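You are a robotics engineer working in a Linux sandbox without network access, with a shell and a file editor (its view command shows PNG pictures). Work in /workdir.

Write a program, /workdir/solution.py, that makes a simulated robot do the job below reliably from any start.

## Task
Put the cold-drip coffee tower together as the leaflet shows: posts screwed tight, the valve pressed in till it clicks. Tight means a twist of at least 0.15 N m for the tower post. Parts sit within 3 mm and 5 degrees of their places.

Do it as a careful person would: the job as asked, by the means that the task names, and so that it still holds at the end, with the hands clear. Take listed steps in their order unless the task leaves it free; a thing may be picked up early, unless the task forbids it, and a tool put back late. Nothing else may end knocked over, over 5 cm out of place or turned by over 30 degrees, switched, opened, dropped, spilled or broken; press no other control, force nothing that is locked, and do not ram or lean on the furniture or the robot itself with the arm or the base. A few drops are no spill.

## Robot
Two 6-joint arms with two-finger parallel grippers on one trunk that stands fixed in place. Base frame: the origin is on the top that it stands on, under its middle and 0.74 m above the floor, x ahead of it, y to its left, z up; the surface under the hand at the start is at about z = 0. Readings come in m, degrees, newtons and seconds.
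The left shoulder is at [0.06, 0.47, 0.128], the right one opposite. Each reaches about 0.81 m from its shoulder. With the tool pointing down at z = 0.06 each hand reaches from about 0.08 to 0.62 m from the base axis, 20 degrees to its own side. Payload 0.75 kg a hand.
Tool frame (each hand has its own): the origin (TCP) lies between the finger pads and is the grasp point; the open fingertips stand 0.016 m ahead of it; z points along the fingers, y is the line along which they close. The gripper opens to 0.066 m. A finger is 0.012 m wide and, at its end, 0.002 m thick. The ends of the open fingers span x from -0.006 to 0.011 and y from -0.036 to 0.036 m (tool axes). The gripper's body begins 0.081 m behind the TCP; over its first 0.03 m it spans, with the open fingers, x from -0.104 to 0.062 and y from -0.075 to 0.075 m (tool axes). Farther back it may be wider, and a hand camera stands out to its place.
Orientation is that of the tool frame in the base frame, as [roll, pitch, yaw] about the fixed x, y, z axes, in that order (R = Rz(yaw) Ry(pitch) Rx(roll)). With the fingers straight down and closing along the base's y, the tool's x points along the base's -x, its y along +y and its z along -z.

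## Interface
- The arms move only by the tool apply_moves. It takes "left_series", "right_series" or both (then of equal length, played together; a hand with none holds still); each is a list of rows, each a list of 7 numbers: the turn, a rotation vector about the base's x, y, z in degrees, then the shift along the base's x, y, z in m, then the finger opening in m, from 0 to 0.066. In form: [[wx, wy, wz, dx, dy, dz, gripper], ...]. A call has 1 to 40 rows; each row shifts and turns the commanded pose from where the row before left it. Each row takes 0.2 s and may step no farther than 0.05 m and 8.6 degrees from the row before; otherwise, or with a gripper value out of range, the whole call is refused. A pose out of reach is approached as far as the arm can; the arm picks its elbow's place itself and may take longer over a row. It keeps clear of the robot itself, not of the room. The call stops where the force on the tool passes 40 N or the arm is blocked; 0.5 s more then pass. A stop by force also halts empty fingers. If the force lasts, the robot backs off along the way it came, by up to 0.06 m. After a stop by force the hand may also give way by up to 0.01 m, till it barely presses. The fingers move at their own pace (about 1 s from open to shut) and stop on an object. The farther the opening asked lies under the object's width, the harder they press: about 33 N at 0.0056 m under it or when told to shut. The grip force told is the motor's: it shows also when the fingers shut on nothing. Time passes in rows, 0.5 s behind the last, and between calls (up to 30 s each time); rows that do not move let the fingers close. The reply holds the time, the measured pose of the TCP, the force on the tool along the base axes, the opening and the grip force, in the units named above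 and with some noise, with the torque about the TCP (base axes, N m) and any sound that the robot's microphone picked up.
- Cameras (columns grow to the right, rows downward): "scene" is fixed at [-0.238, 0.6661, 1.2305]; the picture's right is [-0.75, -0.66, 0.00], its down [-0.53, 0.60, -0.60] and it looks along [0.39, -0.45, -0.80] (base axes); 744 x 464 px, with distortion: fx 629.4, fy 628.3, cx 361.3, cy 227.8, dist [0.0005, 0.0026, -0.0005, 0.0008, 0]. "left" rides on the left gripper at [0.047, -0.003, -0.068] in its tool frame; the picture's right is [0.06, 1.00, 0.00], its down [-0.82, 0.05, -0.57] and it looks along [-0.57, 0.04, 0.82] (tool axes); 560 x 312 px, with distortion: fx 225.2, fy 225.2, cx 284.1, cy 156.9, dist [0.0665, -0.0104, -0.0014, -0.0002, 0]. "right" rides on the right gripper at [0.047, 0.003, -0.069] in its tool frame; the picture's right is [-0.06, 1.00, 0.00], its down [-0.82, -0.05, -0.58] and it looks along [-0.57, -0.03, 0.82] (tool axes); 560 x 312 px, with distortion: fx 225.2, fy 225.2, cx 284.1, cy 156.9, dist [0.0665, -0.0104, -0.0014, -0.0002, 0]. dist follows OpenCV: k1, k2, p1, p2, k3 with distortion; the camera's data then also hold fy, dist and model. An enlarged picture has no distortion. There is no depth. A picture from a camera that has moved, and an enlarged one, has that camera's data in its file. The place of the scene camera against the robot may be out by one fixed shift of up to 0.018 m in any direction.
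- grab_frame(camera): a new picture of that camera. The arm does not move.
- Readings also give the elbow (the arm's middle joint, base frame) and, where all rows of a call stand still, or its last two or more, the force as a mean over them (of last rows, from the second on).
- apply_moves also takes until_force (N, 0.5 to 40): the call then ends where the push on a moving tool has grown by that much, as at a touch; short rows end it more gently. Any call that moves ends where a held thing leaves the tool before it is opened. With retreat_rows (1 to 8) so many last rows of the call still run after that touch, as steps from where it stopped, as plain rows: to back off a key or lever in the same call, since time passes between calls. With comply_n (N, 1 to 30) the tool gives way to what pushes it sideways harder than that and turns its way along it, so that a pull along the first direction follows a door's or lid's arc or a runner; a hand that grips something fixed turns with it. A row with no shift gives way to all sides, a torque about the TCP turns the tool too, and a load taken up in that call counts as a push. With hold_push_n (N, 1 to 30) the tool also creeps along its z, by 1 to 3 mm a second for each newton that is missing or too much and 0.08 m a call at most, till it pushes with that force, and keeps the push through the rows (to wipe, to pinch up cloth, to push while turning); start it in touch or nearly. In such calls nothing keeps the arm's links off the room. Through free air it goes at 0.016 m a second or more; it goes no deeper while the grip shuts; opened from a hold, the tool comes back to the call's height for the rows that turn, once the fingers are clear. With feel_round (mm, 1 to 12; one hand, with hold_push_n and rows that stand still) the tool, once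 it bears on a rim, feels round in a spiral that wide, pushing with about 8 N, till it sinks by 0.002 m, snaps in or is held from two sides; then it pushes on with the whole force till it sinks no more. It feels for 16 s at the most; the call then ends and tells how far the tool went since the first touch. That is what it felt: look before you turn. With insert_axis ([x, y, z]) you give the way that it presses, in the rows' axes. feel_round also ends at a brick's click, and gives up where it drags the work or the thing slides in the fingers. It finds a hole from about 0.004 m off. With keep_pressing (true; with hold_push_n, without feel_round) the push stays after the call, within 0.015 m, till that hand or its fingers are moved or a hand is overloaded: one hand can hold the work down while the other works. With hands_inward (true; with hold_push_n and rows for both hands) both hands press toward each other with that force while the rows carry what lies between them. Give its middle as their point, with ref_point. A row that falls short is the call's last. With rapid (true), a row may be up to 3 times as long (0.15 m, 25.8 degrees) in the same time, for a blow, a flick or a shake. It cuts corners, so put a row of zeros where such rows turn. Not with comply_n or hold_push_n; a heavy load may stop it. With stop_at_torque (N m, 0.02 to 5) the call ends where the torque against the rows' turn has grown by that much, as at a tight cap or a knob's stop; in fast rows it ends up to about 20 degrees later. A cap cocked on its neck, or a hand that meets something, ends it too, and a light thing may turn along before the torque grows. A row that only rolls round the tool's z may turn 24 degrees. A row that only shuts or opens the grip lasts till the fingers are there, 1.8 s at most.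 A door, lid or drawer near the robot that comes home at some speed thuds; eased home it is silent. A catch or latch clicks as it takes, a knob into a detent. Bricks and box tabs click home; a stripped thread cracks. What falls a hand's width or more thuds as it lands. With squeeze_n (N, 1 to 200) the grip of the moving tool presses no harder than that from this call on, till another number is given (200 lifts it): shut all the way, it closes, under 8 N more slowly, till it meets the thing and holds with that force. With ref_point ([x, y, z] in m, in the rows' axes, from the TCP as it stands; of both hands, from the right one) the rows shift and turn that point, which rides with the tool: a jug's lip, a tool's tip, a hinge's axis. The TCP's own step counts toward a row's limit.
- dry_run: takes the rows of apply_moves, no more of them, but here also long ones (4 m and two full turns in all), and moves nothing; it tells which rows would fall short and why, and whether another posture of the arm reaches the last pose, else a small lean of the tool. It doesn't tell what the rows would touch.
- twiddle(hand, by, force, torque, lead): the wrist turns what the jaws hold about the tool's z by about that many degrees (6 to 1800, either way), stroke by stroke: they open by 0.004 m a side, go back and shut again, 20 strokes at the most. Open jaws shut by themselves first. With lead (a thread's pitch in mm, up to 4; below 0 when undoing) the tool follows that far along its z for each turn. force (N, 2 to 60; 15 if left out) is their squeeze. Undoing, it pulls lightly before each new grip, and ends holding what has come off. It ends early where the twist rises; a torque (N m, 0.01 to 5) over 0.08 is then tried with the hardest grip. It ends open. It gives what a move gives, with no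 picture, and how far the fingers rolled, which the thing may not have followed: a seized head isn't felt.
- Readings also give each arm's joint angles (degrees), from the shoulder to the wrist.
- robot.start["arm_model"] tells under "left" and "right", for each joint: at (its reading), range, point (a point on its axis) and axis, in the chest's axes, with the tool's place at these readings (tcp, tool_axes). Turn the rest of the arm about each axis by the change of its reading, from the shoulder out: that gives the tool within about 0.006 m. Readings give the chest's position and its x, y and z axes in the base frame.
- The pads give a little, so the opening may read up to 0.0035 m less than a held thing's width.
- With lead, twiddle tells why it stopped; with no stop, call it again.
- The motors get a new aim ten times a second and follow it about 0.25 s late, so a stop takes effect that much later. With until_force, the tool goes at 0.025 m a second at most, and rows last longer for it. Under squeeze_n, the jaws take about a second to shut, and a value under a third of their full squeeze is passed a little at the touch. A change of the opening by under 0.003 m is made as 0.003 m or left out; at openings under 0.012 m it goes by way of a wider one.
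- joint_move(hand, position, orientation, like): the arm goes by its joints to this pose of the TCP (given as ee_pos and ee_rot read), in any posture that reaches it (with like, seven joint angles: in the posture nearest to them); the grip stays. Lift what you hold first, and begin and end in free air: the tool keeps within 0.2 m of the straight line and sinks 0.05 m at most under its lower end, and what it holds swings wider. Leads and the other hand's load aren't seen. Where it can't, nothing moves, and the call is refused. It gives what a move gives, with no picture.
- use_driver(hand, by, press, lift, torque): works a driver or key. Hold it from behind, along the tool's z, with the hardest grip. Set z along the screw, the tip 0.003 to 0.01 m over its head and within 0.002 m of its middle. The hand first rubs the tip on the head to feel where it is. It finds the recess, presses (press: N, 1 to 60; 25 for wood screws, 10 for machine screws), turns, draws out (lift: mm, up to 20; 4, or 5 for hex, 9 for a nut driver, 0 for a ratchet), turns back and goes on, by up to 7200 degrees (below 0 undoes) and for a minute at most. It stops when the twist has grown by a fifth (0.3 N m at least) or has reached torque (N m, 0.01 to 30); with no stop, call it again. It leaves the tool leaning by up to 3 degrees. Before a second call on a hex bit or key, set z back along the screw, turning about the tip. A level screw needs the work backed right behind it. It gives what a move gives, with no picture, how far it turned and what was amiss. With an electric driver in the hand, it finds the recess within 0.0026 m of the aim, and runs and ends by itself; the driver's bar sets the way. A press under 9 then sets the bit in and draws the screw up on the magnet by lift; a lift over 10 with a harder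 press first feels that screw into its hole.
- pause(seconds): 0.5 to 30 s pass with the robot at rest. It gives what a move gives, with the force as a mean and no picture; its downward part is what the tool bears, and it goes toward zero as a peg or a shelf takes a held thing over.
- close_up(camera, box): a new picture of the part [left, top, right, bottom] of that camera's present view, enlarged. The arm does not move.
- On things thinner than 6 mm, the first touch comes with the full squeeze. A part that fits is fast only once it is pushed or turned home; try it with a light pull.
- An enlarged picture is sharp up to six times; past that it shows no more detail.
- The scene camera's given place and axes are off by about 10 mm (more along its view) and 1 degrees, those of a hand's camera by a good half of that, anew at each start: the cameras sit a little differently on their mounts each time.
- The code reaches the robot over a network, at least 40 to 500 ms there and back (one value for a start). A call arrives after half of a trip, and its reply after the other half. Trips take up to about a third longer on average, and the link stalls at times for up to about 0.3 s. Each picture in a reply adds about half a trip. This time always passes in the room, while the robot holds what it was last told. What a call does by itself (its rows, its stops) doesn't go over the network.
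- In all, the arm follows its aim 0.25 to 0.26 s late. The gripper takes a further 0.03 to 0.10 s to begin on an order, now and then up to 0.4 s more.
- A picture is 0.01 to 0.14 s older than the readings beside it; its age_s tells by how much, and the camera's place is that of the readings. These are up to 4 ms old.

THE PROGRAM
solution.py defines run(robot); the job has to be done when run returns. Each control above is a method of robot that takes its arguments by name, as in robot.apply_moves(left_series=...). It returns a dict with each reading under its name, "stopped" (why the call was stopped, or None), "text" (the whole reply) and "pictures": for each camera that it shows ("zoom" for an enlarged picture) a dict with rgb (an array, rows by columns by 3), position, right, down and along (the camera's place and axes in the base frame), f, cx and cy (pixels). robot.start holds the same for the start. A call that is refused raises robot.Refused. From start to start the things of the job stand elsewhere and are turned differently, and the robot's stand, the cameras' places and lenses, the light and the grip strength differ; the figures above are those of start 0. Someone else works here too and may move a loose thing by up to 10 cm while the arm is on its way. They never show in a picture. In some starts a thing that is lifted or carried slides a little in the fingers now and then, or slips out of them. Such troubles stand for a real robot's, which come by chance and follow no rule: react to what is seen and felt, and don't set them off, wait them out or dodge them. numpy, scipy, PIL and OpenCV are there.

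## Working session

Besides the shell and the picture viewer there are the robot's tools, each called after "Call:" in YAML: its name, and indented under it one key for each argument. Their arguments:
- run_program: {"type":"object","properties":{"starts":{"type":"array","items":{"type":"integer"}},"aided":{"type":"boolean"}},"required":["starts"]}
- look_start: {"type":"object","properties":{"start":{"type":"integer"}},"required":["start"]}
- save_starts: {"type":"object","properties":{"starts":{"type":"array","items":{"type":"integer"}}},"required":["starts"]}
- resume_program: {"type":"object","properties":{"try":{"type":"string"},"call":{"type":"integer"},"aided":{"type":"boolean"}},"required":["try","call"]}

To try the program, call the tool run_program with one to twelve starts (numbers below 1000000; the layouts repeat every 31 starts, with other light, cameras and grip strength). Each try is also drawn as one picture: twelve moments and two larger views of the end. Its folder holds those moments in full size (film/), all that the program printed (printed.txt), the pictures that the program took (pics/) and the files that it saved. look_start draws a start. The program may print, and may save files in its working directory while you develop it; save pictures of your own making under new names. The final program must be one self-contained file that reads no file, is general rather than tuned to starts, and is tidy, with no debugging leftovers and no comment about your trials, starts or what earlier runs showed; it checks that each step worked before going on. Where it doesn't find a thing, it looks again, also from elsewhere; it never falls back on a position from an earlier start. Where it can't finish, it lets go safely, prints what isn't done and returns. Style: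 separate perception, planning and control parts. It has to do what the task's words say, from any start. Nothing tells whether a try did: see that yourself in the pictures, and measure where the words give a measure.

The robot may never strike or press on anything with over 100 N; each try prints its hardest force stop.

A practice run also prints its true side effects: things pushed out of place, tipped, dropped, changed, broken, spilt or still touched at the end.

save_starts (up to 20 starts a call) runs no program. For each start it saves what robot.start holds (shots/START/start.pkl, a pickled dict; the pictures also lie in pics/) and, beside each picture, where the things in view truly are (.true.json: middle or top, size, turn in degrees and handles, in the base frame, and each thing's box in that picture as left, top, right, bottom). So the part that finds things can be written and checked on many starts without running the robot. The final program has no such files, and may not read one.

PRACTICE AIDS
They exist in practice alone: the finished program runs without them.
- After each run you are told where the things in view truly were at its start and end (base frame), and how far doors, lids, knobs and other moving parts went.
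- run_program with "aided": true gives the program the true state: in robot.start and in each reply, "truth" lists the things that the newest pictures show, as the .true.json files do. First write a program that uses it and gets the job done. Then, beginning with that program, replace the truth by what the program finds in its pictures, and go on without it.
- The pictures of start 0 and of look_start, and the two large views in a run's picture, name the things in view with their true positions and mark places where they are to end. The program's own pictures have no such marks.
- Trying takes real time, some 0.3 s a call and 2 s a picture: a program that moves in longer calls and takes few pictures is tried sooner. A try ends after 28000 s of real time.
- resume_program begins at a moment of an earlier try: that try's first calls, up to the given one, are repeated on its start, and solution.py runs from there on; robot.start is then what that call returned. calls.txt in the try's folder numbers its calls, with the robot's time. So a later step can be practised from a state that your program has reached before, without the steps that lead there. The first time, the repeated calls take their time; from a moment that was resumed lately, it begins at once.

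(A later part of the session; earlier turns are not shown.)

View /workdir/runs/002_start0/film.png

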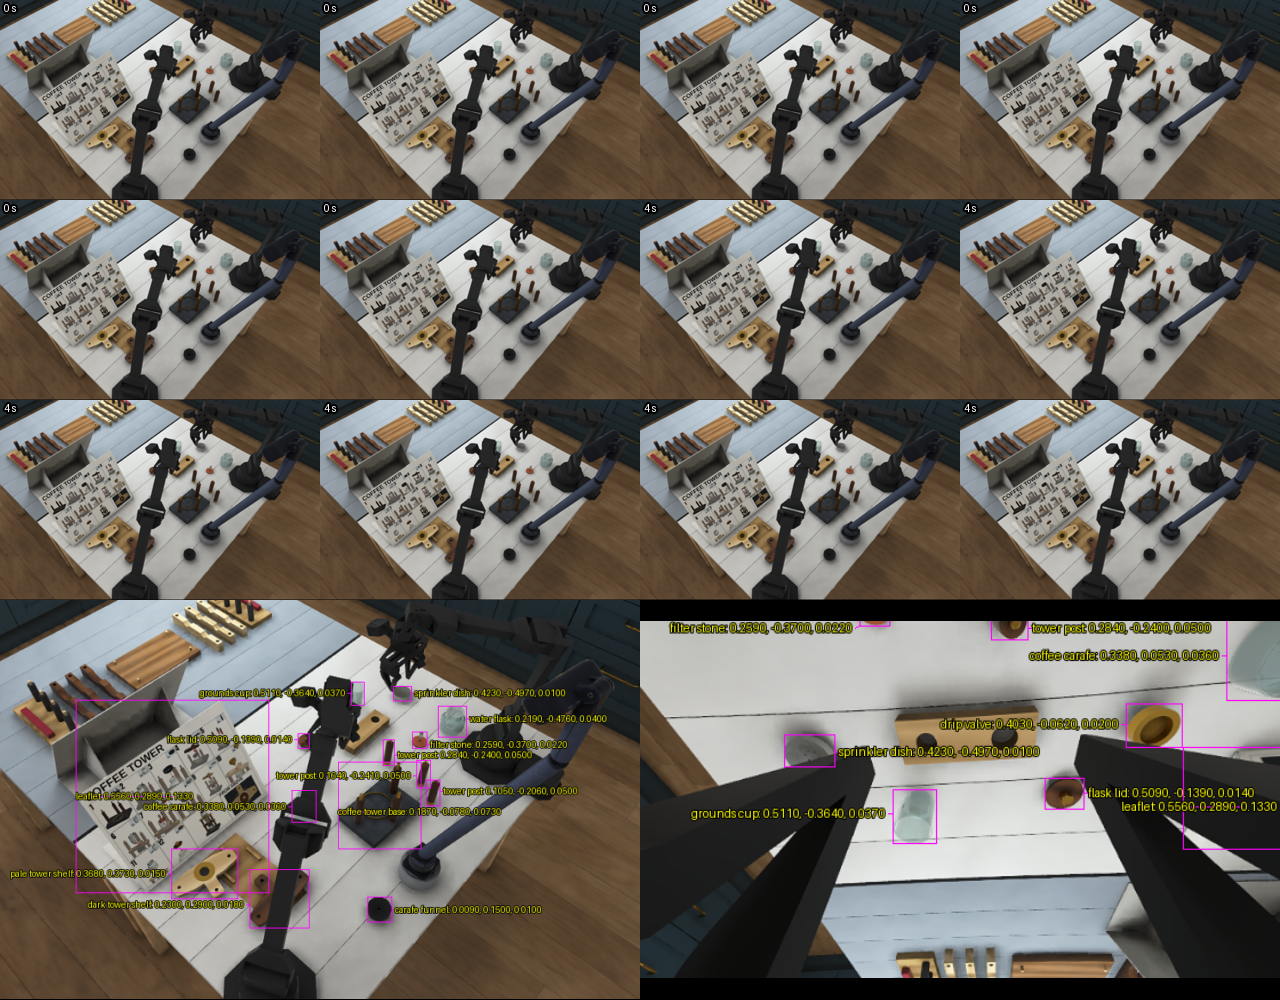

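View /workdir/runs/002_start0/pics/002_zoom.png

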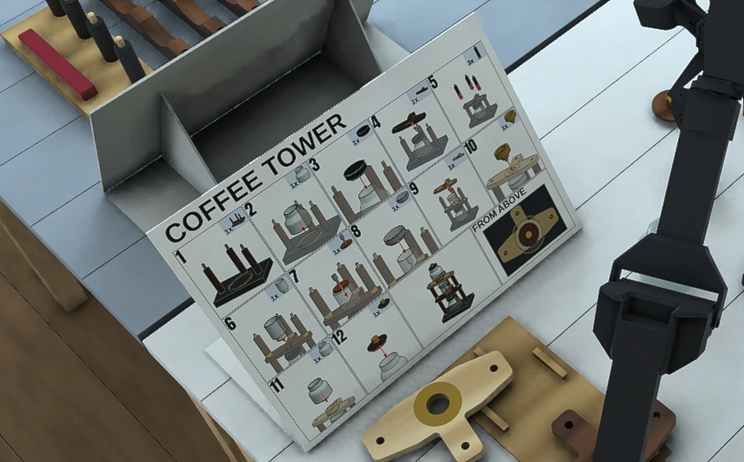

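View /workdir/runs/002_start0/pics/003_zoom.png

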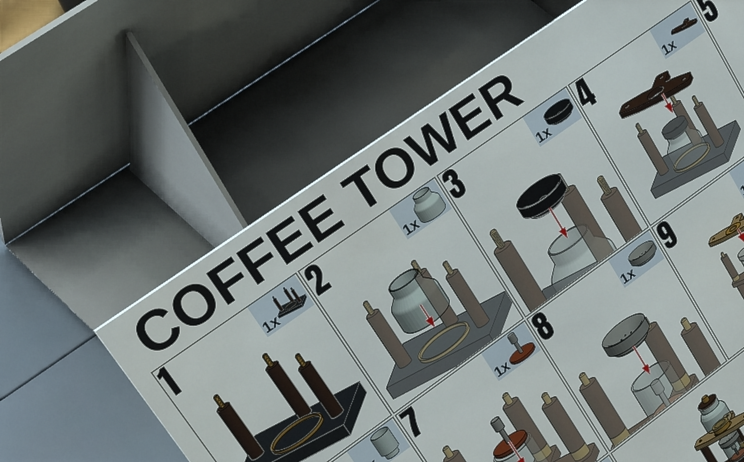

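View /workdir/runs/002_start0/pics/007_zoom.png

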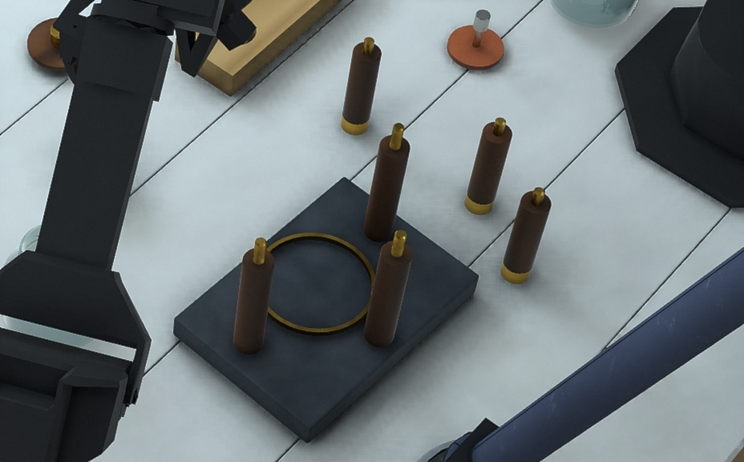

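View /workdir/runs/002_start0/pics/008_zoom.png

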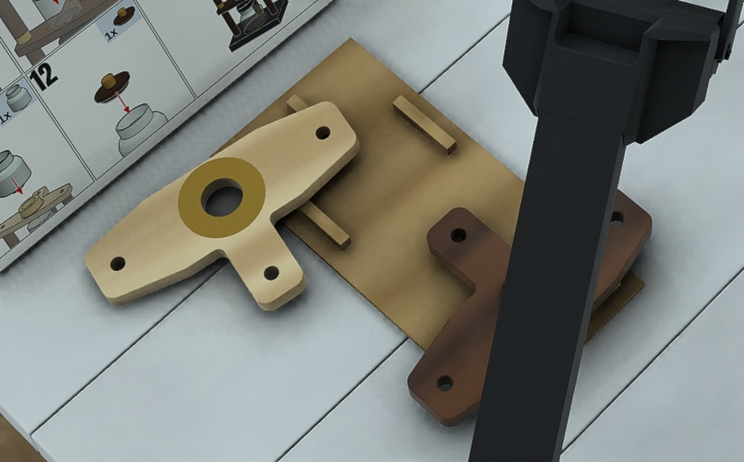

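View /workdir/runs/002_start0/pics/009_zoom.png

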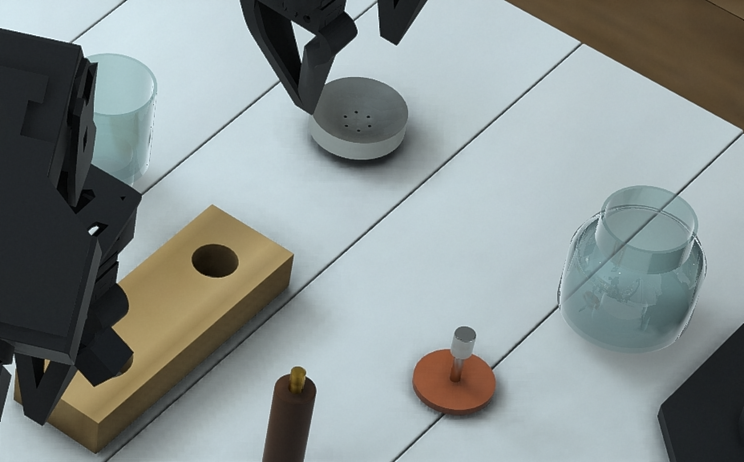

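```bash
cd /workdir; mkdir -p tmp; python3 -c "
import cv2, numpy as np
ims=[cv2.imread(f'shots/{i}/pics/000_scene.png') for i in range(20)]
print([i.shape for i in ims])
for k in range(0,20,4):
    cv2.imwrite(f'tmp/m{k}.png', np.vstack([np.hstack(ims[k:k+2]),np.hstack(ims[k+2:k+4])]))
import json
for i in range(20):
    t=json.load(open(f'shots/{i}/pics/000_scene.true.json'))
    print(i)
    for th in t['things']:
        print('   ',th['name'],th['centre'],th['size'],th['yaw'],th['tilt'],th['foot_top_z'], 'box' in th)
" > tmp/truths.txt; head -100 tmp/truths.txt
```

```text
[(464, 744, 3), (464, 744, 3), (464, 744, 3), (464, 744, 3), (464, 744, 3), (464, 744, 3), (464, 744, 3), (464, 744, 3), (464, 744, 3), (464, 744, 3), (464, 744, 3), (464, 744, 3), (464, 744, 3), (464, 744, 3), (464, 744, 3), (464, 744, 3), (464, 744, 3), (464, 744, 3), (464, 744, 3), (464, 744, 3)]
0
    coffee tower base [0.187, -0.078, 0.073] [0.19, 0.133, 0.146] 87.0 0 [0.0, 0.146] True
    coffee carafe [0.338, 0.053, 0.036] [0.082, 0.082, 0.072] 118.0 0 [0.0, 0.072] True
    carafe funnel [0.009, 0.15, 0.01] [0.058, 0.058, 0.02] -9.0 0 [0.0, 0.02] True
    dark tower shelf [0.23, 0.29, 0.018] [0.176, 0.106, 0.012] -90.0 0 [0.012, 0.024] True
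    pale tower shelf [0.368, 0.373, 0.015] [0.176, 0.106, 0.012] 77.0 6 [0.0, 0.029] True
    grounds cup [0.511, -0.364, 0.037] [0.054, 0.054, 0.074] -118.0 0 [0.0, 0.074] True
    filter stone [0.259, -0.37, 0.022] [0.046, 0.046, 0.043] -27.0 0 [0.0, 0.043] True
    sprinkler dish [0.423, -0.497, 0.01] [0.058, 0.058, 0.02] -168.0 0 [0.0, 0.02] True
    water flask [0.219, -0.476, 0.04] [0.076, 0.076, 0.08] -95.0 0 [0.0, 0.08] True
    flask lid [0.509, -0.139, 0.014] [0.056, 0.056, 0.027] 76.0 0 [0.0, 0.027] True
    tower post [0.105, -0.206, 0.05] [0.022, 0.022, 0.1] -84.0 0 [0.0, 0.1] True
    tower post [0.284, -0.24, 0.05] [0.022, 0.022, 0.1] -70.0 0 [0.0, 0.1] True
    tower post [0.164, -0.241, 0.05] [0.022, 0.022, 0.1] -111.0 0 [0.0, 0.1] True
    drip valve [0.403, -0.062, 0.02] [0.048, 0.048, 0.04] 23.0 0 [0.0, 0.04] False
    leaflet [0.556, 0.289, 0.133] [0.42, 0.193, 0.265] -91.0 0 [0.0, 0.265] True
1
    coffee tower base [0.306, -0.016, 0.073] [0.19, 0.133, 0.146] 9.0 0 [0.0, 0.146] True
    coffee carafe [0.458, 0.222, 0.036] [0.082, 0.082, 0.072] -108.0 0 [0.0, 0.072] True
    carafe funnel [0.332, 0.155, 0.01] [0.058, 0.058, 0.02] 102.0 0 [0.0, 0.02] True
    dark tower shelf [0.18, 0.261, 0.006] [0.176, 0.106, 0.012] 110.0 0 [0.0, 0.012] True
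    pale tower shelf [0.433, 0.439, 0.017] [0.176, 0.106, 0.012] 81.0 6 [0.0, 0.034] True
    grounds cup [0.579, -0.309, 0.037] [0.054, 0.054, 0.074] -101.0 0 [0.0, 0.074] True
    filter stone [0.529, 0.043, 0.022] [0.046, 0.046, 0.043] 13.0 0 [0.0, 0.043] True
    sprinkler dish [0.318, -0.249, 0.01] [0.058, 0.058, 0.02] 133.0 0 [0.0, 0.02] True
    water flask [0.292, -0.395, 0.04] [0.076, 0.076, 0.08] 123.0 0 [0.0, 0.08] True
    flask lid [0.639, -0.052, 0.014] [0.056, 0.056, 0.027] -160.0 0 [0.0, 0.027] True
    tower post [0.306, -0.175, 0.05] [0.022, 0.022, 0.1] -69.0 0 [0.0, 0.1] True
    tower post [0.213, -0.134, 0.05] [0.022, 0.022, 0.1] -108.0 0 [0.0, 0.1] True
    tower post [0.153, -0.24, 0.05] [0.022, 0.022, 0.1] -76.0 0 [0.0, 0.1] True
    drip valve [0.527, -0.406, 0.02] [0.048, 0.048, 0.04] -52.0 0 [0.0, 0.04] True
    leaflet [0.654, 0.325, 0.133] [0.42, 0.193, 0.265] -89.0 0 [0.0, 0.265] True
2
    coffee tower base [0.231, 0.121, 0.073] [0.19, 0.133, 0.146] -15.0 0 [0.0, 0.146] True
    coffee carafe [0.423, 0.159, 0.036] [0.082, 0.082, 0.072] -18.0 0 [0.0, 0.072] True
    carafe funnel [0.191, -0.125, 0.01] [0.058, 0.058, 0.02] 72.0 0 [0.0, 0.02] True
    dark tower shelf [0.249, 0.33, 0.015] [0.176, 0.106, 0.012] -48.0 7 [-0.003, 0.032] True
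    pale tower shelf [0.444, 0.386, 0.016] [0.176, 0.106, 0.012] 104.0 7 [-0.001, 0.034] True
    grounds cup [0.493, -0.346, 0.037] [0.054, 0.054, 0.074] -32.0 0 [0.0, 0.074] True
    filter stone [0.536, -0.027, 0.022] [0.046, 0.046, 0.043] 91.0 0 [0.0, 0.043] True
    sprinkler dish [0.169, -0.273, 0.01] [0.058, 0.058, 0.02] 37.0 0 [0.0, 0.02] True
    water flask [0.524, -0.197, 0.042] [0.076, 0.076, 0.08] -120.0 26 [-0.014, 0.099] True
    flask lid [0.383, -0.498, 0.014] [0.056, 0.056, 0.027] 112.0 0 [0.0, 0.027] True
    tower post [0.367, -0.228, 0.05] [0.022, 0.022, 0.1] -59.0 0 [0.0, 0.1] True
    tower post [0.252, -0.214, 0.05] [0.022, 0.022, 0.1] -53.0 0 [0.0, 0.1] True
    tower post [0.309, -0.379, 0.05] [0.022, 0.022, 0.1] -109.0 0 [0.0, 0.1] True
    drip valve [0.39, 0.033, 0.02] [0.048, 0.048, 0.04] 139.0 0 [0.0, 0.04] True
    leaflet [0.64, 0.338, 0.133] [0.42, 0.193, 0.265] -90.0 0 [0.0, 0.265] True
3
    coffee tower base [0.433, -0.027, 0.073] [0.19, 0.133, 0.146] 102.0 0 [0.0, 0.146] True
    coffee carafe [0.453, 0.148, 0.036] [0.082, 0.082, 0.072] -1.0 0 [0.0, 0.072] True
    carafe funnel [0.14, 0.107, 0.01] [0.058, 0.058, 0.02] -71.0 0 [0.0, 0.02] True
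    dark tower shelf [0.284, 0.335, 0.015] [0.176, 0.106, 0.012] 96.0 6 [-0.001, 0.031] True
    pale tower shelf [0.454, 0.339, 0.018] [0.176, 0.106, 0.012] -84.0 0 [0.012, 0.024] True
    grounds cup [0.353, -0.353, 0.037] [0.054, 0.054, 0.074] 128.0 0 [0.0, 0.074] True
    filter stone [0.251, -0.07, 0.022] [0.046, 0.046, 0.043] -107.0 0 [0.0, 0.043] True
    sprinkler dish [0.476, -0.443, 0.01] [0.058, 0.058, 0.02] 0.0 0 [0.0, 0.02] True
    water flask [0.147, -0.304, 0.04] [0.076, 0.076, 0.08] -57.0 0 [0.0, 0.08] True
    flask lid [0.579, -0.143, 0.014] [0.056, 0.056, 0.027] -157.0 0 [0.0, 0.027] True
    tower post [0.117, -0.059, 0.05] [0.022, 0.022, 0.1] -96.0 0 [0.0, 0.1] True
    tower post [0.167, -0.137, 0.05] [0.022, 0.022, 0.1] -99.0 0 [0.0, 0.1] True
    tower post [0.248, -0.219, 0.05] [0.022, 0.022, 0.1] -54.0 0 [0.0, 0.1] True
    drip valve [0.341, -0.217, 0.02] [0.048, 0.048, 0.04] -119.0 0 [0.0, 0.04] True
    leaflet [0.641, 0.315, 0.133] [0.42, 0.193, 0.265] -90.0 0 [0.0, 0.265] True
4
    coffee tower base [0.322, 0.084, 0.073] [0.19, 0.133, 0.146] -85.0 0 [0.0, 0.146] True
    coffee carafe [0.123, 0.08, 0.036] [0.082, 0.082, 0.072] 162.0 0 [0.0, 0.072] True
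    carafe funnel [0.126, 0.264, 0.01] [0.058, 0.058, 0.02] -168.0 0 [0.0, 0.02] True
    dark tower shelf [0.244, 0.329, 0.016] [0.176, 0.106, 0.012] 84.0 6 [-0.001, 0.033] True
    pale tower shelf [0.376, 0.393, 0.018] [0.176, 0.106, 0.012] -89.0 0 [0.012, 0.024] True
    grounds cup [0.45, 0.076, 0.037] [0.054, 0.054, 0.074] 176.0 0 [0.0, 0.074] True
    filter stone [0.187, -0.202, 0.022] [0.046, 0.046, 0.043] -49.0 0 [0.0, 0.043] True
    sprinkler dish [0.24, -0.414, 0.01] [0.058, 0.058, 0.02] -82.0 0 [0.0, 0.02] True
    water flask [0.162, -0.05, 0.04] [0.076, 0.076, 0.08] -112.0 0 [0.0, 0.08] True
    flask lid [0.395, -0.377, 0.014] [0.056, 0.056, 0.027] 139.0 0 [0.0, 0.027] True
    tower post [0.331, -0.052, 0.05] [0.022, 0.022, 0.1] -128.0 0 [0.0, 0.1] True
    tower post [0.255, -0.099, 0.05] [0.022, 0.022, 0.1] -127.0 0 [0.0, 0.1] True
    tower post [0.123, -0.261, 0.05] [0.022, 0.022, 0.1] -111.0 0 [0.0, 0.1] True
    drip valve [0.497, -0.004, 0.02] [0.048, 0.048, 0.04] -131.0 0 [0.0, 0.04] False
    leaflet [0.604, 0.34, 0.133] [0.42, 0.193, 0.265] -90.0 0 [0.0, 0.265] True
5
    coffee tower base [0.19, -0.032, 0.073] [0.19, 0.133, 0.146] 98.0 0 [0.0, 0.146] True
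    coffee carafe [0.458, 0.058, 0.036] [0.082, 0.082, 0.072] 143.0 0 [0.0, 0.072] True
    carafe funnel [0.381, 0.182, 0.01] [0.058, 0.058, 0.02] -166.0 0 [0.0, 0.02] False
    dark tower shelf [0.119, 0.232, 0.006] [0.176, 0.106, 0.012] 141.0 0 [0.0, 0.012] True
    pale tower shelf [0.448, 0.348, 0.018] [0.176, 0.106, 0.012] -108.0 0 [0.012, 0.024] True
    grounds cup [0.464, -0.051, 0.037] [0.054, 0.054, 0.074] 62.0 0 [0.0, 0.074] True
    filter stone [0.533, -0.421, 0.022] [0.046, 0.046, 0.043] 89.0 0 [0.0, 0.043] True
    sprinkler dish [0.318, -0.183, 0.01] [0.058, 0.058, 0.02] 5.0 0 [0.0, 0.02] True
    water flask [0.523, -0.16, 0.042] [0.076, 0.076, 0.08] -28.0 26 [-0.014, 0.098] True
    flask lid [0.18, -0.29, 0.014] [0.056, 0.056, 0.027] -94.0 0 [0.0, 0.027] True
    tower post [0.325, -0.079, 0.05] [0.022, 0.022, 0.1] -66.0 0 [0.0, 0.1] True
    tower post [0.218, -0.168, 0.05] [0.022, 0.022, 0.1] -104.0 0 [0.0, 0.1] True
    tower post [0.363, -0.317, 0.05] [0.022, 0.022, 0.1] -116.0 0 [0.0, 0.1] True
    drip valve [0.404, -0.191, 0.015] [0.048, 0.048, 0.04] -100.0 48 [-0.02, 0.05] True
    leaflet [0.655, 0.327, 0.133] [0.42, 0.193, 0.265] -90.0 0 [0.0, 0.265] True
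6
    coffee tower base [0.329, 0.038, 0.073] [0.19, 0.133, 0.146] -91.0 0 [0.0, 0.146] True
    coffee carafe [0.465, 0.171, 0.036] [0.082, 0.082, 0.072] -22.0 0 [0.0, 0.072] True
```

View /workdir/tmp/m0.png

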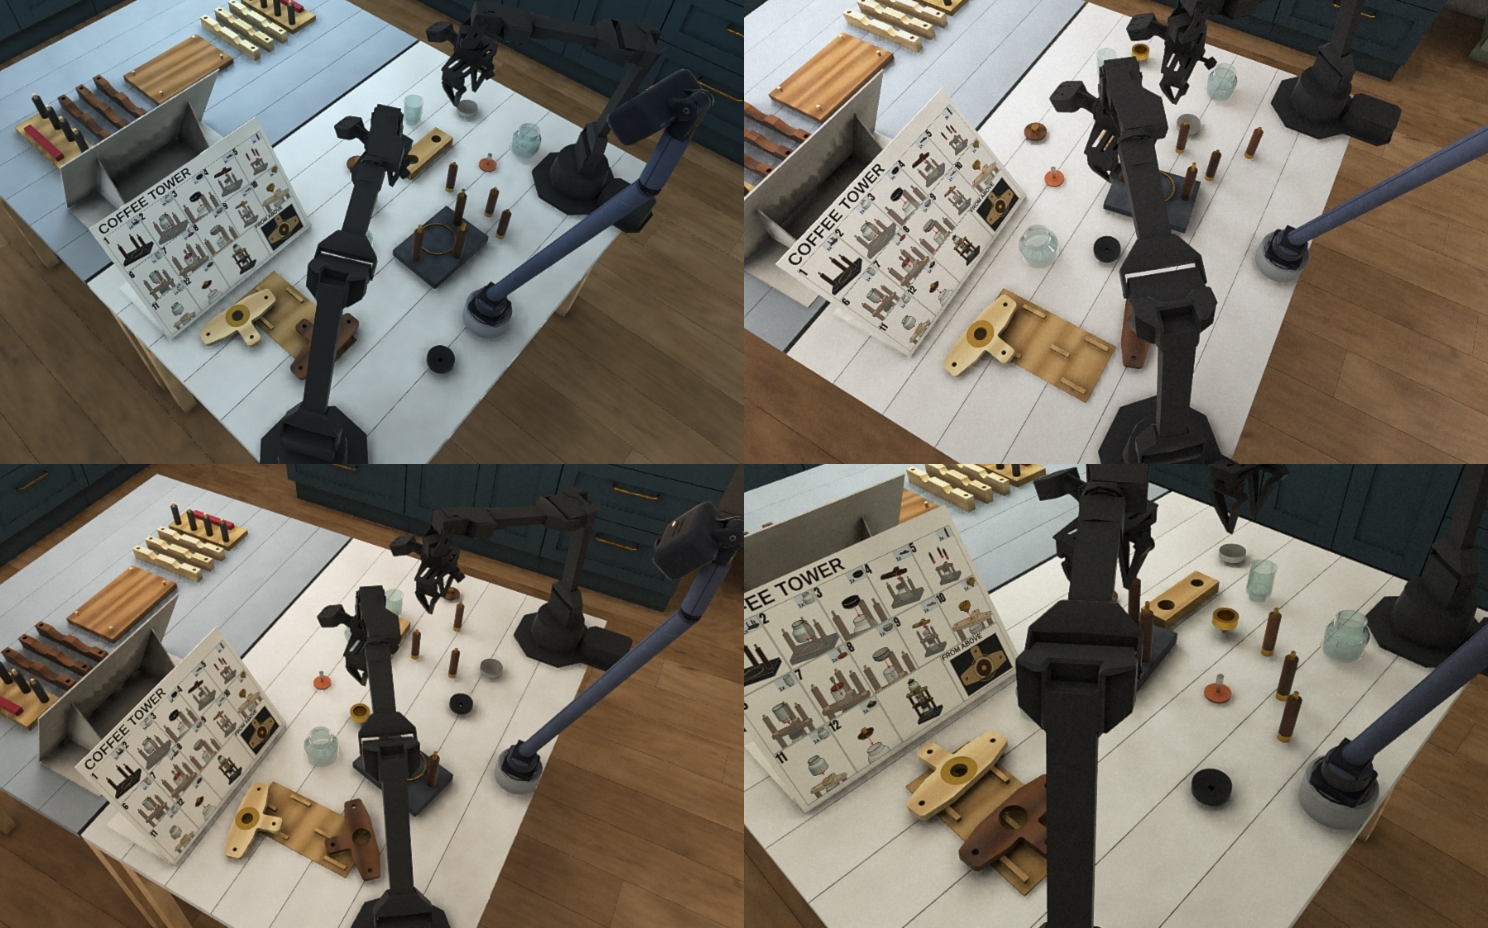

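View /workdir/tmp/m4.png

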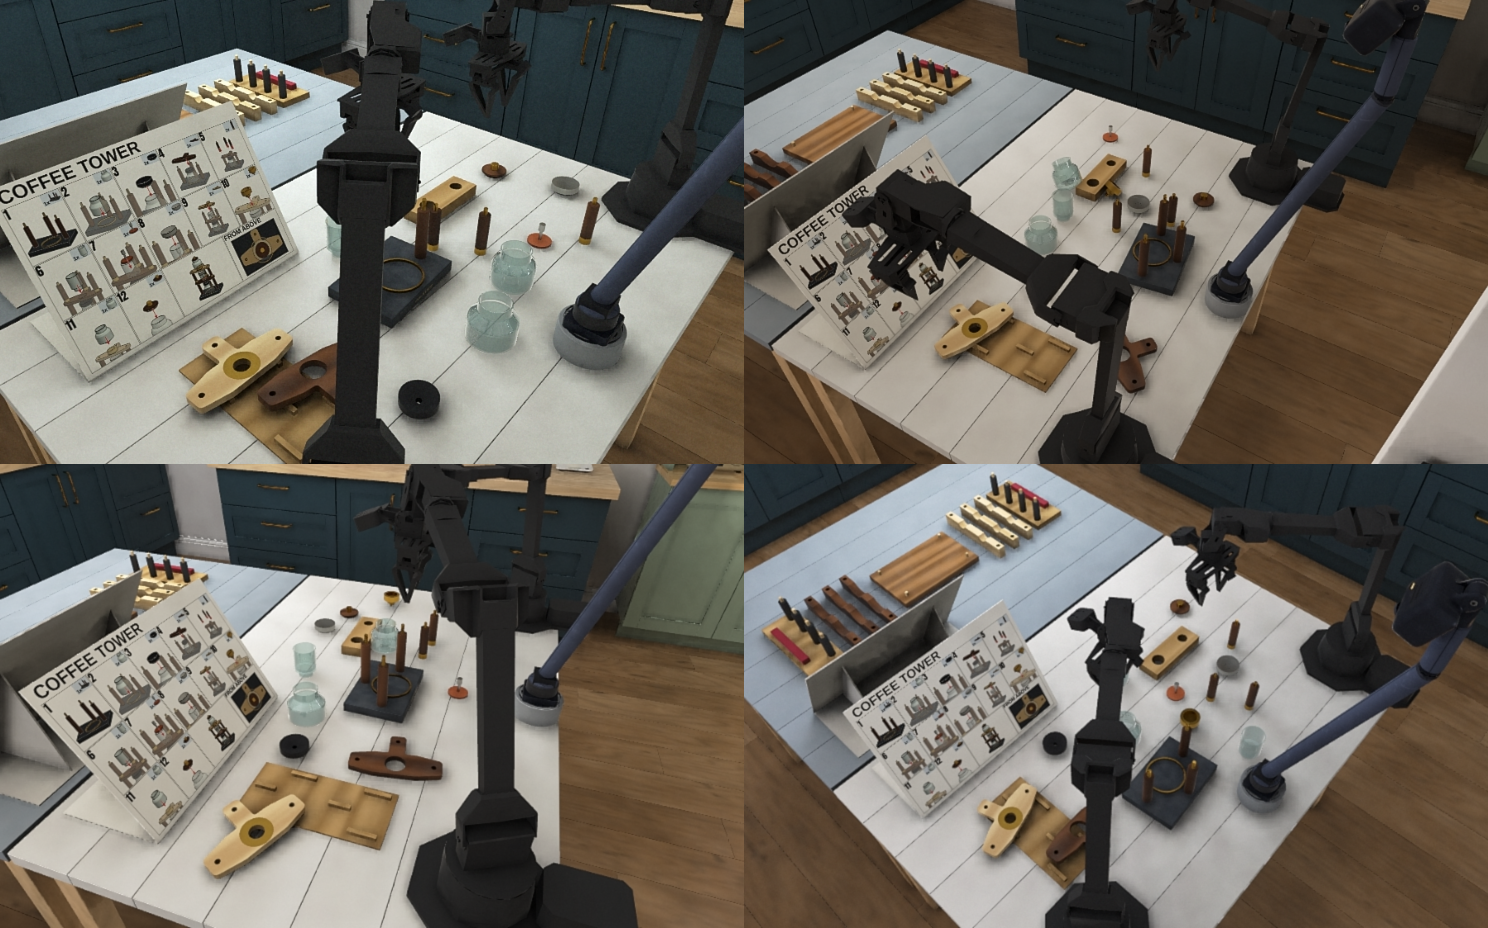

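```bash
cd /workdir; python3 -c "
import json, collections, numpy as np, pickle
D=collections.defaultdict(list)
for i in range(20):
    t=json.load(open(f'shots/{i}/pics/000_scene.true.json'))
    for th in t['things']:
        D[th['name']].append((i,th['centre'],th['yaw'],th['tilt']))
for k,v in D.items():
    c=np.array([x[1] for x in v])
    print(k,len(v),c.min(0),c.max(0), [(x[0],x[3]) for x in v if x[3]])
print([ (x[0],x[1][:2],x[2]) for x in D['coffee tower base']])
for i in range(20):
    d=pickle.load(open(f'shots/{i}/start.pkl','rb'))
    s=d['pictures']['scene']
    print(i,s['position'],s['along'],s['f'], d['left_ee_pos'], d['right_ee_pos'], d['chest position'], d['arm_model']['left']['point'][1], d['pictures']['left']['f'])
"
```

```text
coffee tower base 20 [ 0.154 -0.08   0.073] [0.443 0.121 0.073] []
coffee carafe 20 [ 0.104 -0.072  0.036] [0.465 0.228 0.036] []
carafe funnel 20 [ 0.009 -0.125  0.01 ] [0.443 0.281 0.01 ] []
dark tower shelf 20 [0.033 0.228 0.006] [0.284 0.432 0.019] [(2, 7), (3, 6), (4, 6), (7, 7), (8, 8), (9, 6), (12, 6), (13, 13), (14, 7), (15, 15), (16, 7), (17, 6), (18, 2), (19, 8)]
pale tower shelf 20 [0.288 0.29  0.012] [0.475 0.486 0.018] [(0, 6), (1, 6), (2, 7), (6, 5), (9, 7), (10, 5), (11, 6), (12, 12), (13, 9), (17, 5), (19, 10)]
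grounds cup 20 [ 0.063 -0.486  0.037] [0.646 0.076 0.037] []
filter stone 20 [ 0.144 -0.532  0.022] [0.669 0.046 0.022] []
sprinkler dish 20 [ 0.073 -0.497  0.01 ] [ 0.59  -0.093  0.01 ] []
water flask 20 [ 0.147 -0.476  0.04 ] [0.55  0.054 0.042] [(2, 26), (5, 26), (11, 26), (16, 23)]
flask lid 20 [ 0.18  -0.498  0.014] [ 0.648 -0.052  0.014] []
tower post 59 [ 0.105 -0.418  0.05 ] [ 0.383 -0.052  0.05 ] []
drip valve 20 [ 0.009 -0.517  0.015] [0.66  0.033 0.02 ] [(5, 48)]
leaflet 17 [0.55  0.178 0.133] [0.655 0.34  0.133] []
[(0, [0.187, -0.078], 87.0), (1, [0.306, -0.016], 9.0), (2, [0.231, 0.121], -15.0), (3, [0.433, -0.027], 102.0), (4, [0.322, 0.084], -85.0), (5, [0.19, -0.032], 98.0), (6, [0.329, 0.038], -91.0), (7, [0.164, 0.115], 95.0), (8, [0.316, -0.045], -101.0), (9, [0.186, -0.007], 152.0), (10, [0.218, 0.029], -82.0), (11, [0.154, 0.021], -82.0), (12, [0.418, 0.032], 162.0), (13, [0.443, 0.052], -178.0), (14, [0.237, -0.08], -88.0), (15, [0.303, -0.048], 79.0), (16, [0.311, -0.05], -87.0), (17, [0.412, 0.058], 179.0), (18, [0.324, -0.035], 98.0), (19, [0.379, -0.069], -45.0)]
0 [-0.238   0.6661  1.2305] [ 0.3924 -0.4499 -0.8022] 629.4 [0.2889, 0.0266, 0.2287] [0.3105, -0.2803, 0.278] [0.0, -0.0, 0.1281] [0.06, 0.47, 0.0] 225.2
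1 [0.1139 0.5999 0.9762] [ 0.2345 -0.4576 -0.8577] 506.2 [0.3338, 0.1201, 0.2725] [0.3257, -0.1397, 0.2301] [0.0001, 0.0, 0.128] [0.06, 0.47, 0.0] 225.2
2 [-0.0517  0.8264  1.194 ] [ 0.3133 -0.5696 -0.7599] 612.1 [0.3513, 0.049, 0.228] [0.3079, -0.1752, 0.2695] [-0.0001, -0.0002, 0.128] [0.06, 0.47, 0.0] 225.2
3 [-0.1356  0.6339  0.7552] [ 0.4804 -0.5225 -0.7044] 625.3 [0.3387, 0.1062, 0.2668] [0.3119, -0.1681, 0.273] [-0.0, -0.0, 0.1279] [0.06, 0.47, 0.0] 225.2
4 [-0.1887  0.7438  0.6949] [ 0.5465 -0.6218 -0.5611] 604.1 [0.3414, 0.0969, 0.2594] [0.3419, -0.2411, 0.2294] [-0.0, -0.0, 0.1282] [0.06, 0.47, 0.0] 225.2
5 [-0.1958  0.9397  1.0717] [ 0.3681 -0.6438 -0.6708] 621.2 [0.3966, 0.4707, 0.2974] [0.3816, -0.4115, 0.3015] [0.0001, -0.0, 0.128] [0.06, 0.47, 0.0] 225.2
6 [0.1024 0.9285 0.6556] [ 0.2482 -0.7749 -0.5813] 481.2 [0.2818, 0.0705, 0.2774] [0.3153, -0.1618, 0.229] [-0.0, -0.0001, 0.1282] [0.06, 0.47, 0.0] 225.2
7 [-0.2069  0.7228  1.2799] [ 0.4056 -0.4447 -0.7986] 629.4 [0.3397, 0.101, 0.2292] [0.3476, -0.2324, 0.2299] [0.0001, 0.0001, 0.1279] [0.06, 0.47, 0.0] 225.2
8 [0.0426 0.4863 1.0021] [ 0.2929 -0.4153 -0.8612] 377.7 [0.351, 0.049, 0.2263] [0.306, -0.2855, 0.298] [-0.0001, 0.0001, 0.1281] [0.06, 0.47, 0.0] 225.2
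9 [-0.3298  0.8539  0.9933] [ 0.4662 -0.6069 -0.6437] 629.4 [0.29, -0.0002, 0.2266] [0.2654, -0.3243, 0.3548] [0.0001, 0.0001, 0.1281] [0.06, 0.47, 0.0] 225.2
10 [-0.0664 -0.4791  0.9024] [ 0.3898  0.4874 -0.7814] 496.3 [0.3964, 0.4706, 0.2765] [0.3456, -0.3238, 0.2812] [0.0, 0.0001, 0.1279] [0.06, 0.47, 0.0] 225.2
11 [-0.2298  0.8878  0.6777] [ 0.4315 -0.7098 -0.5568] 629.4 [0.3512, 0.0488, 0.2284] [0.339, -0.2449, 0.2302] [-0.0, 0.0001, 0.1279] [0.06, 0.47, 0.0] 225.2
12 [-0.2482  0.7583  1.1621] [ 0.4465 -0.5111 -0.7344] 623.6 [0.3528, 0.0379, 0.2277] [0.2739, -0.2249, 0.3135] [0.0001, -0.0002, 0.1281] [0.06, 0.47, 0.0] 225.2
13 [-0.2013  0.7345  1.1077] [ 0.4127 -0.5261 -0.7436] 629.4 [0.34, 0.0999, 0.229] [0.3191, -0.1532, 0.2295] [0.0001, 0.0, 0.1278] [0.06, 0.47, 0.0] 225.2
14 [-0.1279  0.6667  0.7893] [ 0.4204 -0.6291 -0.6538] 559.4 [0.3966, 0.4698, 0.2855] [0.3872, -0.4269, 0.2902] [0.0, -0.0001, 0.1278] [0.06, 0.47, 0.0] 225.2
15 [-0.3858  0.5027  1.1866] [ 0.5247 -0.3508 -0.7757] 629.4 [0.2892, 0.0289, 0.2584] [0.3559, -0.32, 0.2783] [-0.0, 0.0, 0.1279] [0.06, 0.47, 0.0] 225.2
16 [-0.1091  0.4538  0.9836] [ 0.3397 -0.4178 -0.8426] 464.9 [0.3968, 0.4693, 0.2843] [0.3619, -0.4031, 0.2875] [-0.0001, -0.0001, 0.128] [0.06, 0.47, 0.0] 225.2
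17 [-0.1359  0.4725  0.9112] [ 0.4506 -0.4325 -0.781 ] 454.8 [0.3368, 0.1111, 0.2643] [0.2937, -0.1978, 0.2952] [0.0, 0.0002, 0.1281] [0.06, 0.47, 0.0] 225.2
18 [-0.2271  0.522   0.9319] [ 0.4843 -0.3892 -0.7835] 598.5 [0.2897, 0.016, 0.2279] [0.3659, -0.3363, 0.2526] [-0.0001, 0.0001, 0.1279] [0.06, 0.47, 0.0] 225.2
19 [-0.0904  0.3322  0.9572] [ 0.3855 -0.3383 -0.8584] 386.0 [0.2903, 0.0129, 0.2278] [0.3086, -0.2832, 0.3409] [0.0002, 0.0001, 0.1281] [0.06, 0.47, 0.0] 225.2
```

```bash
cd /workdir; cat > solution.py <<'EOF'
import numpy as np
def run(robot):
    for x in (-0, 90, 180):
        for y in (95, 165, 235, 305):
            if (x,y) in ((0,95),(180,305)): continue
            r = robot.close_up(camera="scene", box=[x,y,x+124,y+77])
EOF
```

```text
(no output)
```

Call:
run_program:
  starts: [4]

```text
start 4: the program ran to its end; ended at 2 s after 10 calls; force stops 0; side effects: none; picture: runs/003_start4/film.png
truly, at the start (base frame, m): coffee tower base middle [0.322, 0.084, 0.073], turned -85.0 degrees; coffee carafe middle [0.123, 0.08, 0.036], turned 162.0 degrees; carafe funnel middle [0.126, 0.264, 0.01], turned -168.0 degrees; dark tower shelf middle [0.244, 0.329, 0.016], turned 84.0 degrees; pale tower shelf middle [0.376, 0.393, 0.018], turned -89.0 degrees; grounds cup middle [0.45, 0.076, 0.037], turned 176.0 degrees; filter stone middle [0.187, -0.202, 0.022], turned -49.0 degrees; sprinkler dish middle [0.24, -0.414, 0.01], turned -82.0 degrees; water flask middle [0.162, -0.05, 0.04], turned -112.0 degrees; flask lid middle [0.395, -0.377, 0.014], turned 139.0 degrees; tower post middle [0.331, -0.052, 0.05], turned -128.0 degrees; tower post middle [0.255, -0.099, 0.05], turned -127.0 degrees; tower post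 middle [0.123, -0.261, 0.05], turned -111.0 degrees; drip valve middle [0.497, -0.004, 0.02], turned -131.0 degrees; leaflet middle [0.604, 0.34, 0.133], turned -90.0 degrees
truly, at the end (base frame, m): coffee tower base middle [0.322, 0.084, 0.073], turned -85.0 degrees; coffee carafe middle [0.123, 0.08, 0.036], turned 162.0 degrees; carafe funnel middle [0.126, 0.264, 0.01], turned -168.0 degrees; dark tower shelf middle [0.244, 0.329, 0.016], turned 84.0 degrees; pale tower shelf middle [0.376, 0.393, 0.018], turned -89.0 degrees; grounds cup middle [0.45, 0.076, 0.037], turned 176.0 degrees; filter stone middle [0.187, -0.202, 0.022], turned -49.0 degrees; sprinkler dish middle [0.24, -0.414, 0.01], turned -82.0 degrees; water flask middle [0.162, -0.05, 0.04], turned -112.0 degrees; flask lid middle [0.395, -0.377, 0.014], turned 139.0 degrees; tower post middle [0.331, -0.052, 0.05], turned -128.0 degrees; tower post middle [0.255, -0.099, 0.05], turned -127.0 degrees; tower post middle [0.123, -0.261, 0.05], turned -111.0 degrees; drip valve middle [0.497, -0.004, 0.02], turned -131.0 degrees; leaflet middle [0.604, 0.34, 0.133], turned -90.0 degrees
```

```bash
cd /workdir; cat > tmp/leaf.py <<'EOF'
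import cv2, json, glob, numpy as np
s=json.load(open('runs/003_start4/pics/000_scene.json'))
# leaflet corners in scene px
src=np.float32([[-12,188],[232,101],[298,259],[89,380]])
W,H=2000,1400
dst=np.float32([[0,0],[W,0],[W,H],[0,H]])
Hm=cv2.getPerspectiveTransform(dst,src)
out=np.zeros((H,W,3),np.uint8)
for f in sorted(glob.glob('runs/003_start4/pics/*zoom.png')):
    z=json.load(open(f[:-3]+'json')); im=cv2.imread(f)
    k=z['f']/s['f']
    A=np.array([[k,0,z['cx']-k*s['cx']],[0,k,z['cy']-k*s['cy']],[0,0,1]])
    M=A@Hm
    w=cv2.warpPerspective(im,M,(W,H),flags=cv2.WARP_INVERSE_MAP|cv2.INTER_CUBIC)
    m=cv2.warpPerspective(np.ones(im.shape[:2],np.uint8),M,(W,H),flags=cv2.WARP_INVERSE_MAP|cv2.INTER_NEAREST)
    m=cv2.erode(m,np.ones((7,7),np.uint8))>0
    out[m]=w[m]
cv2.imwrite('tmp/leaflet.png',out)
EOF
python3 tmp/leaf.py
```

```text
(no output)
```

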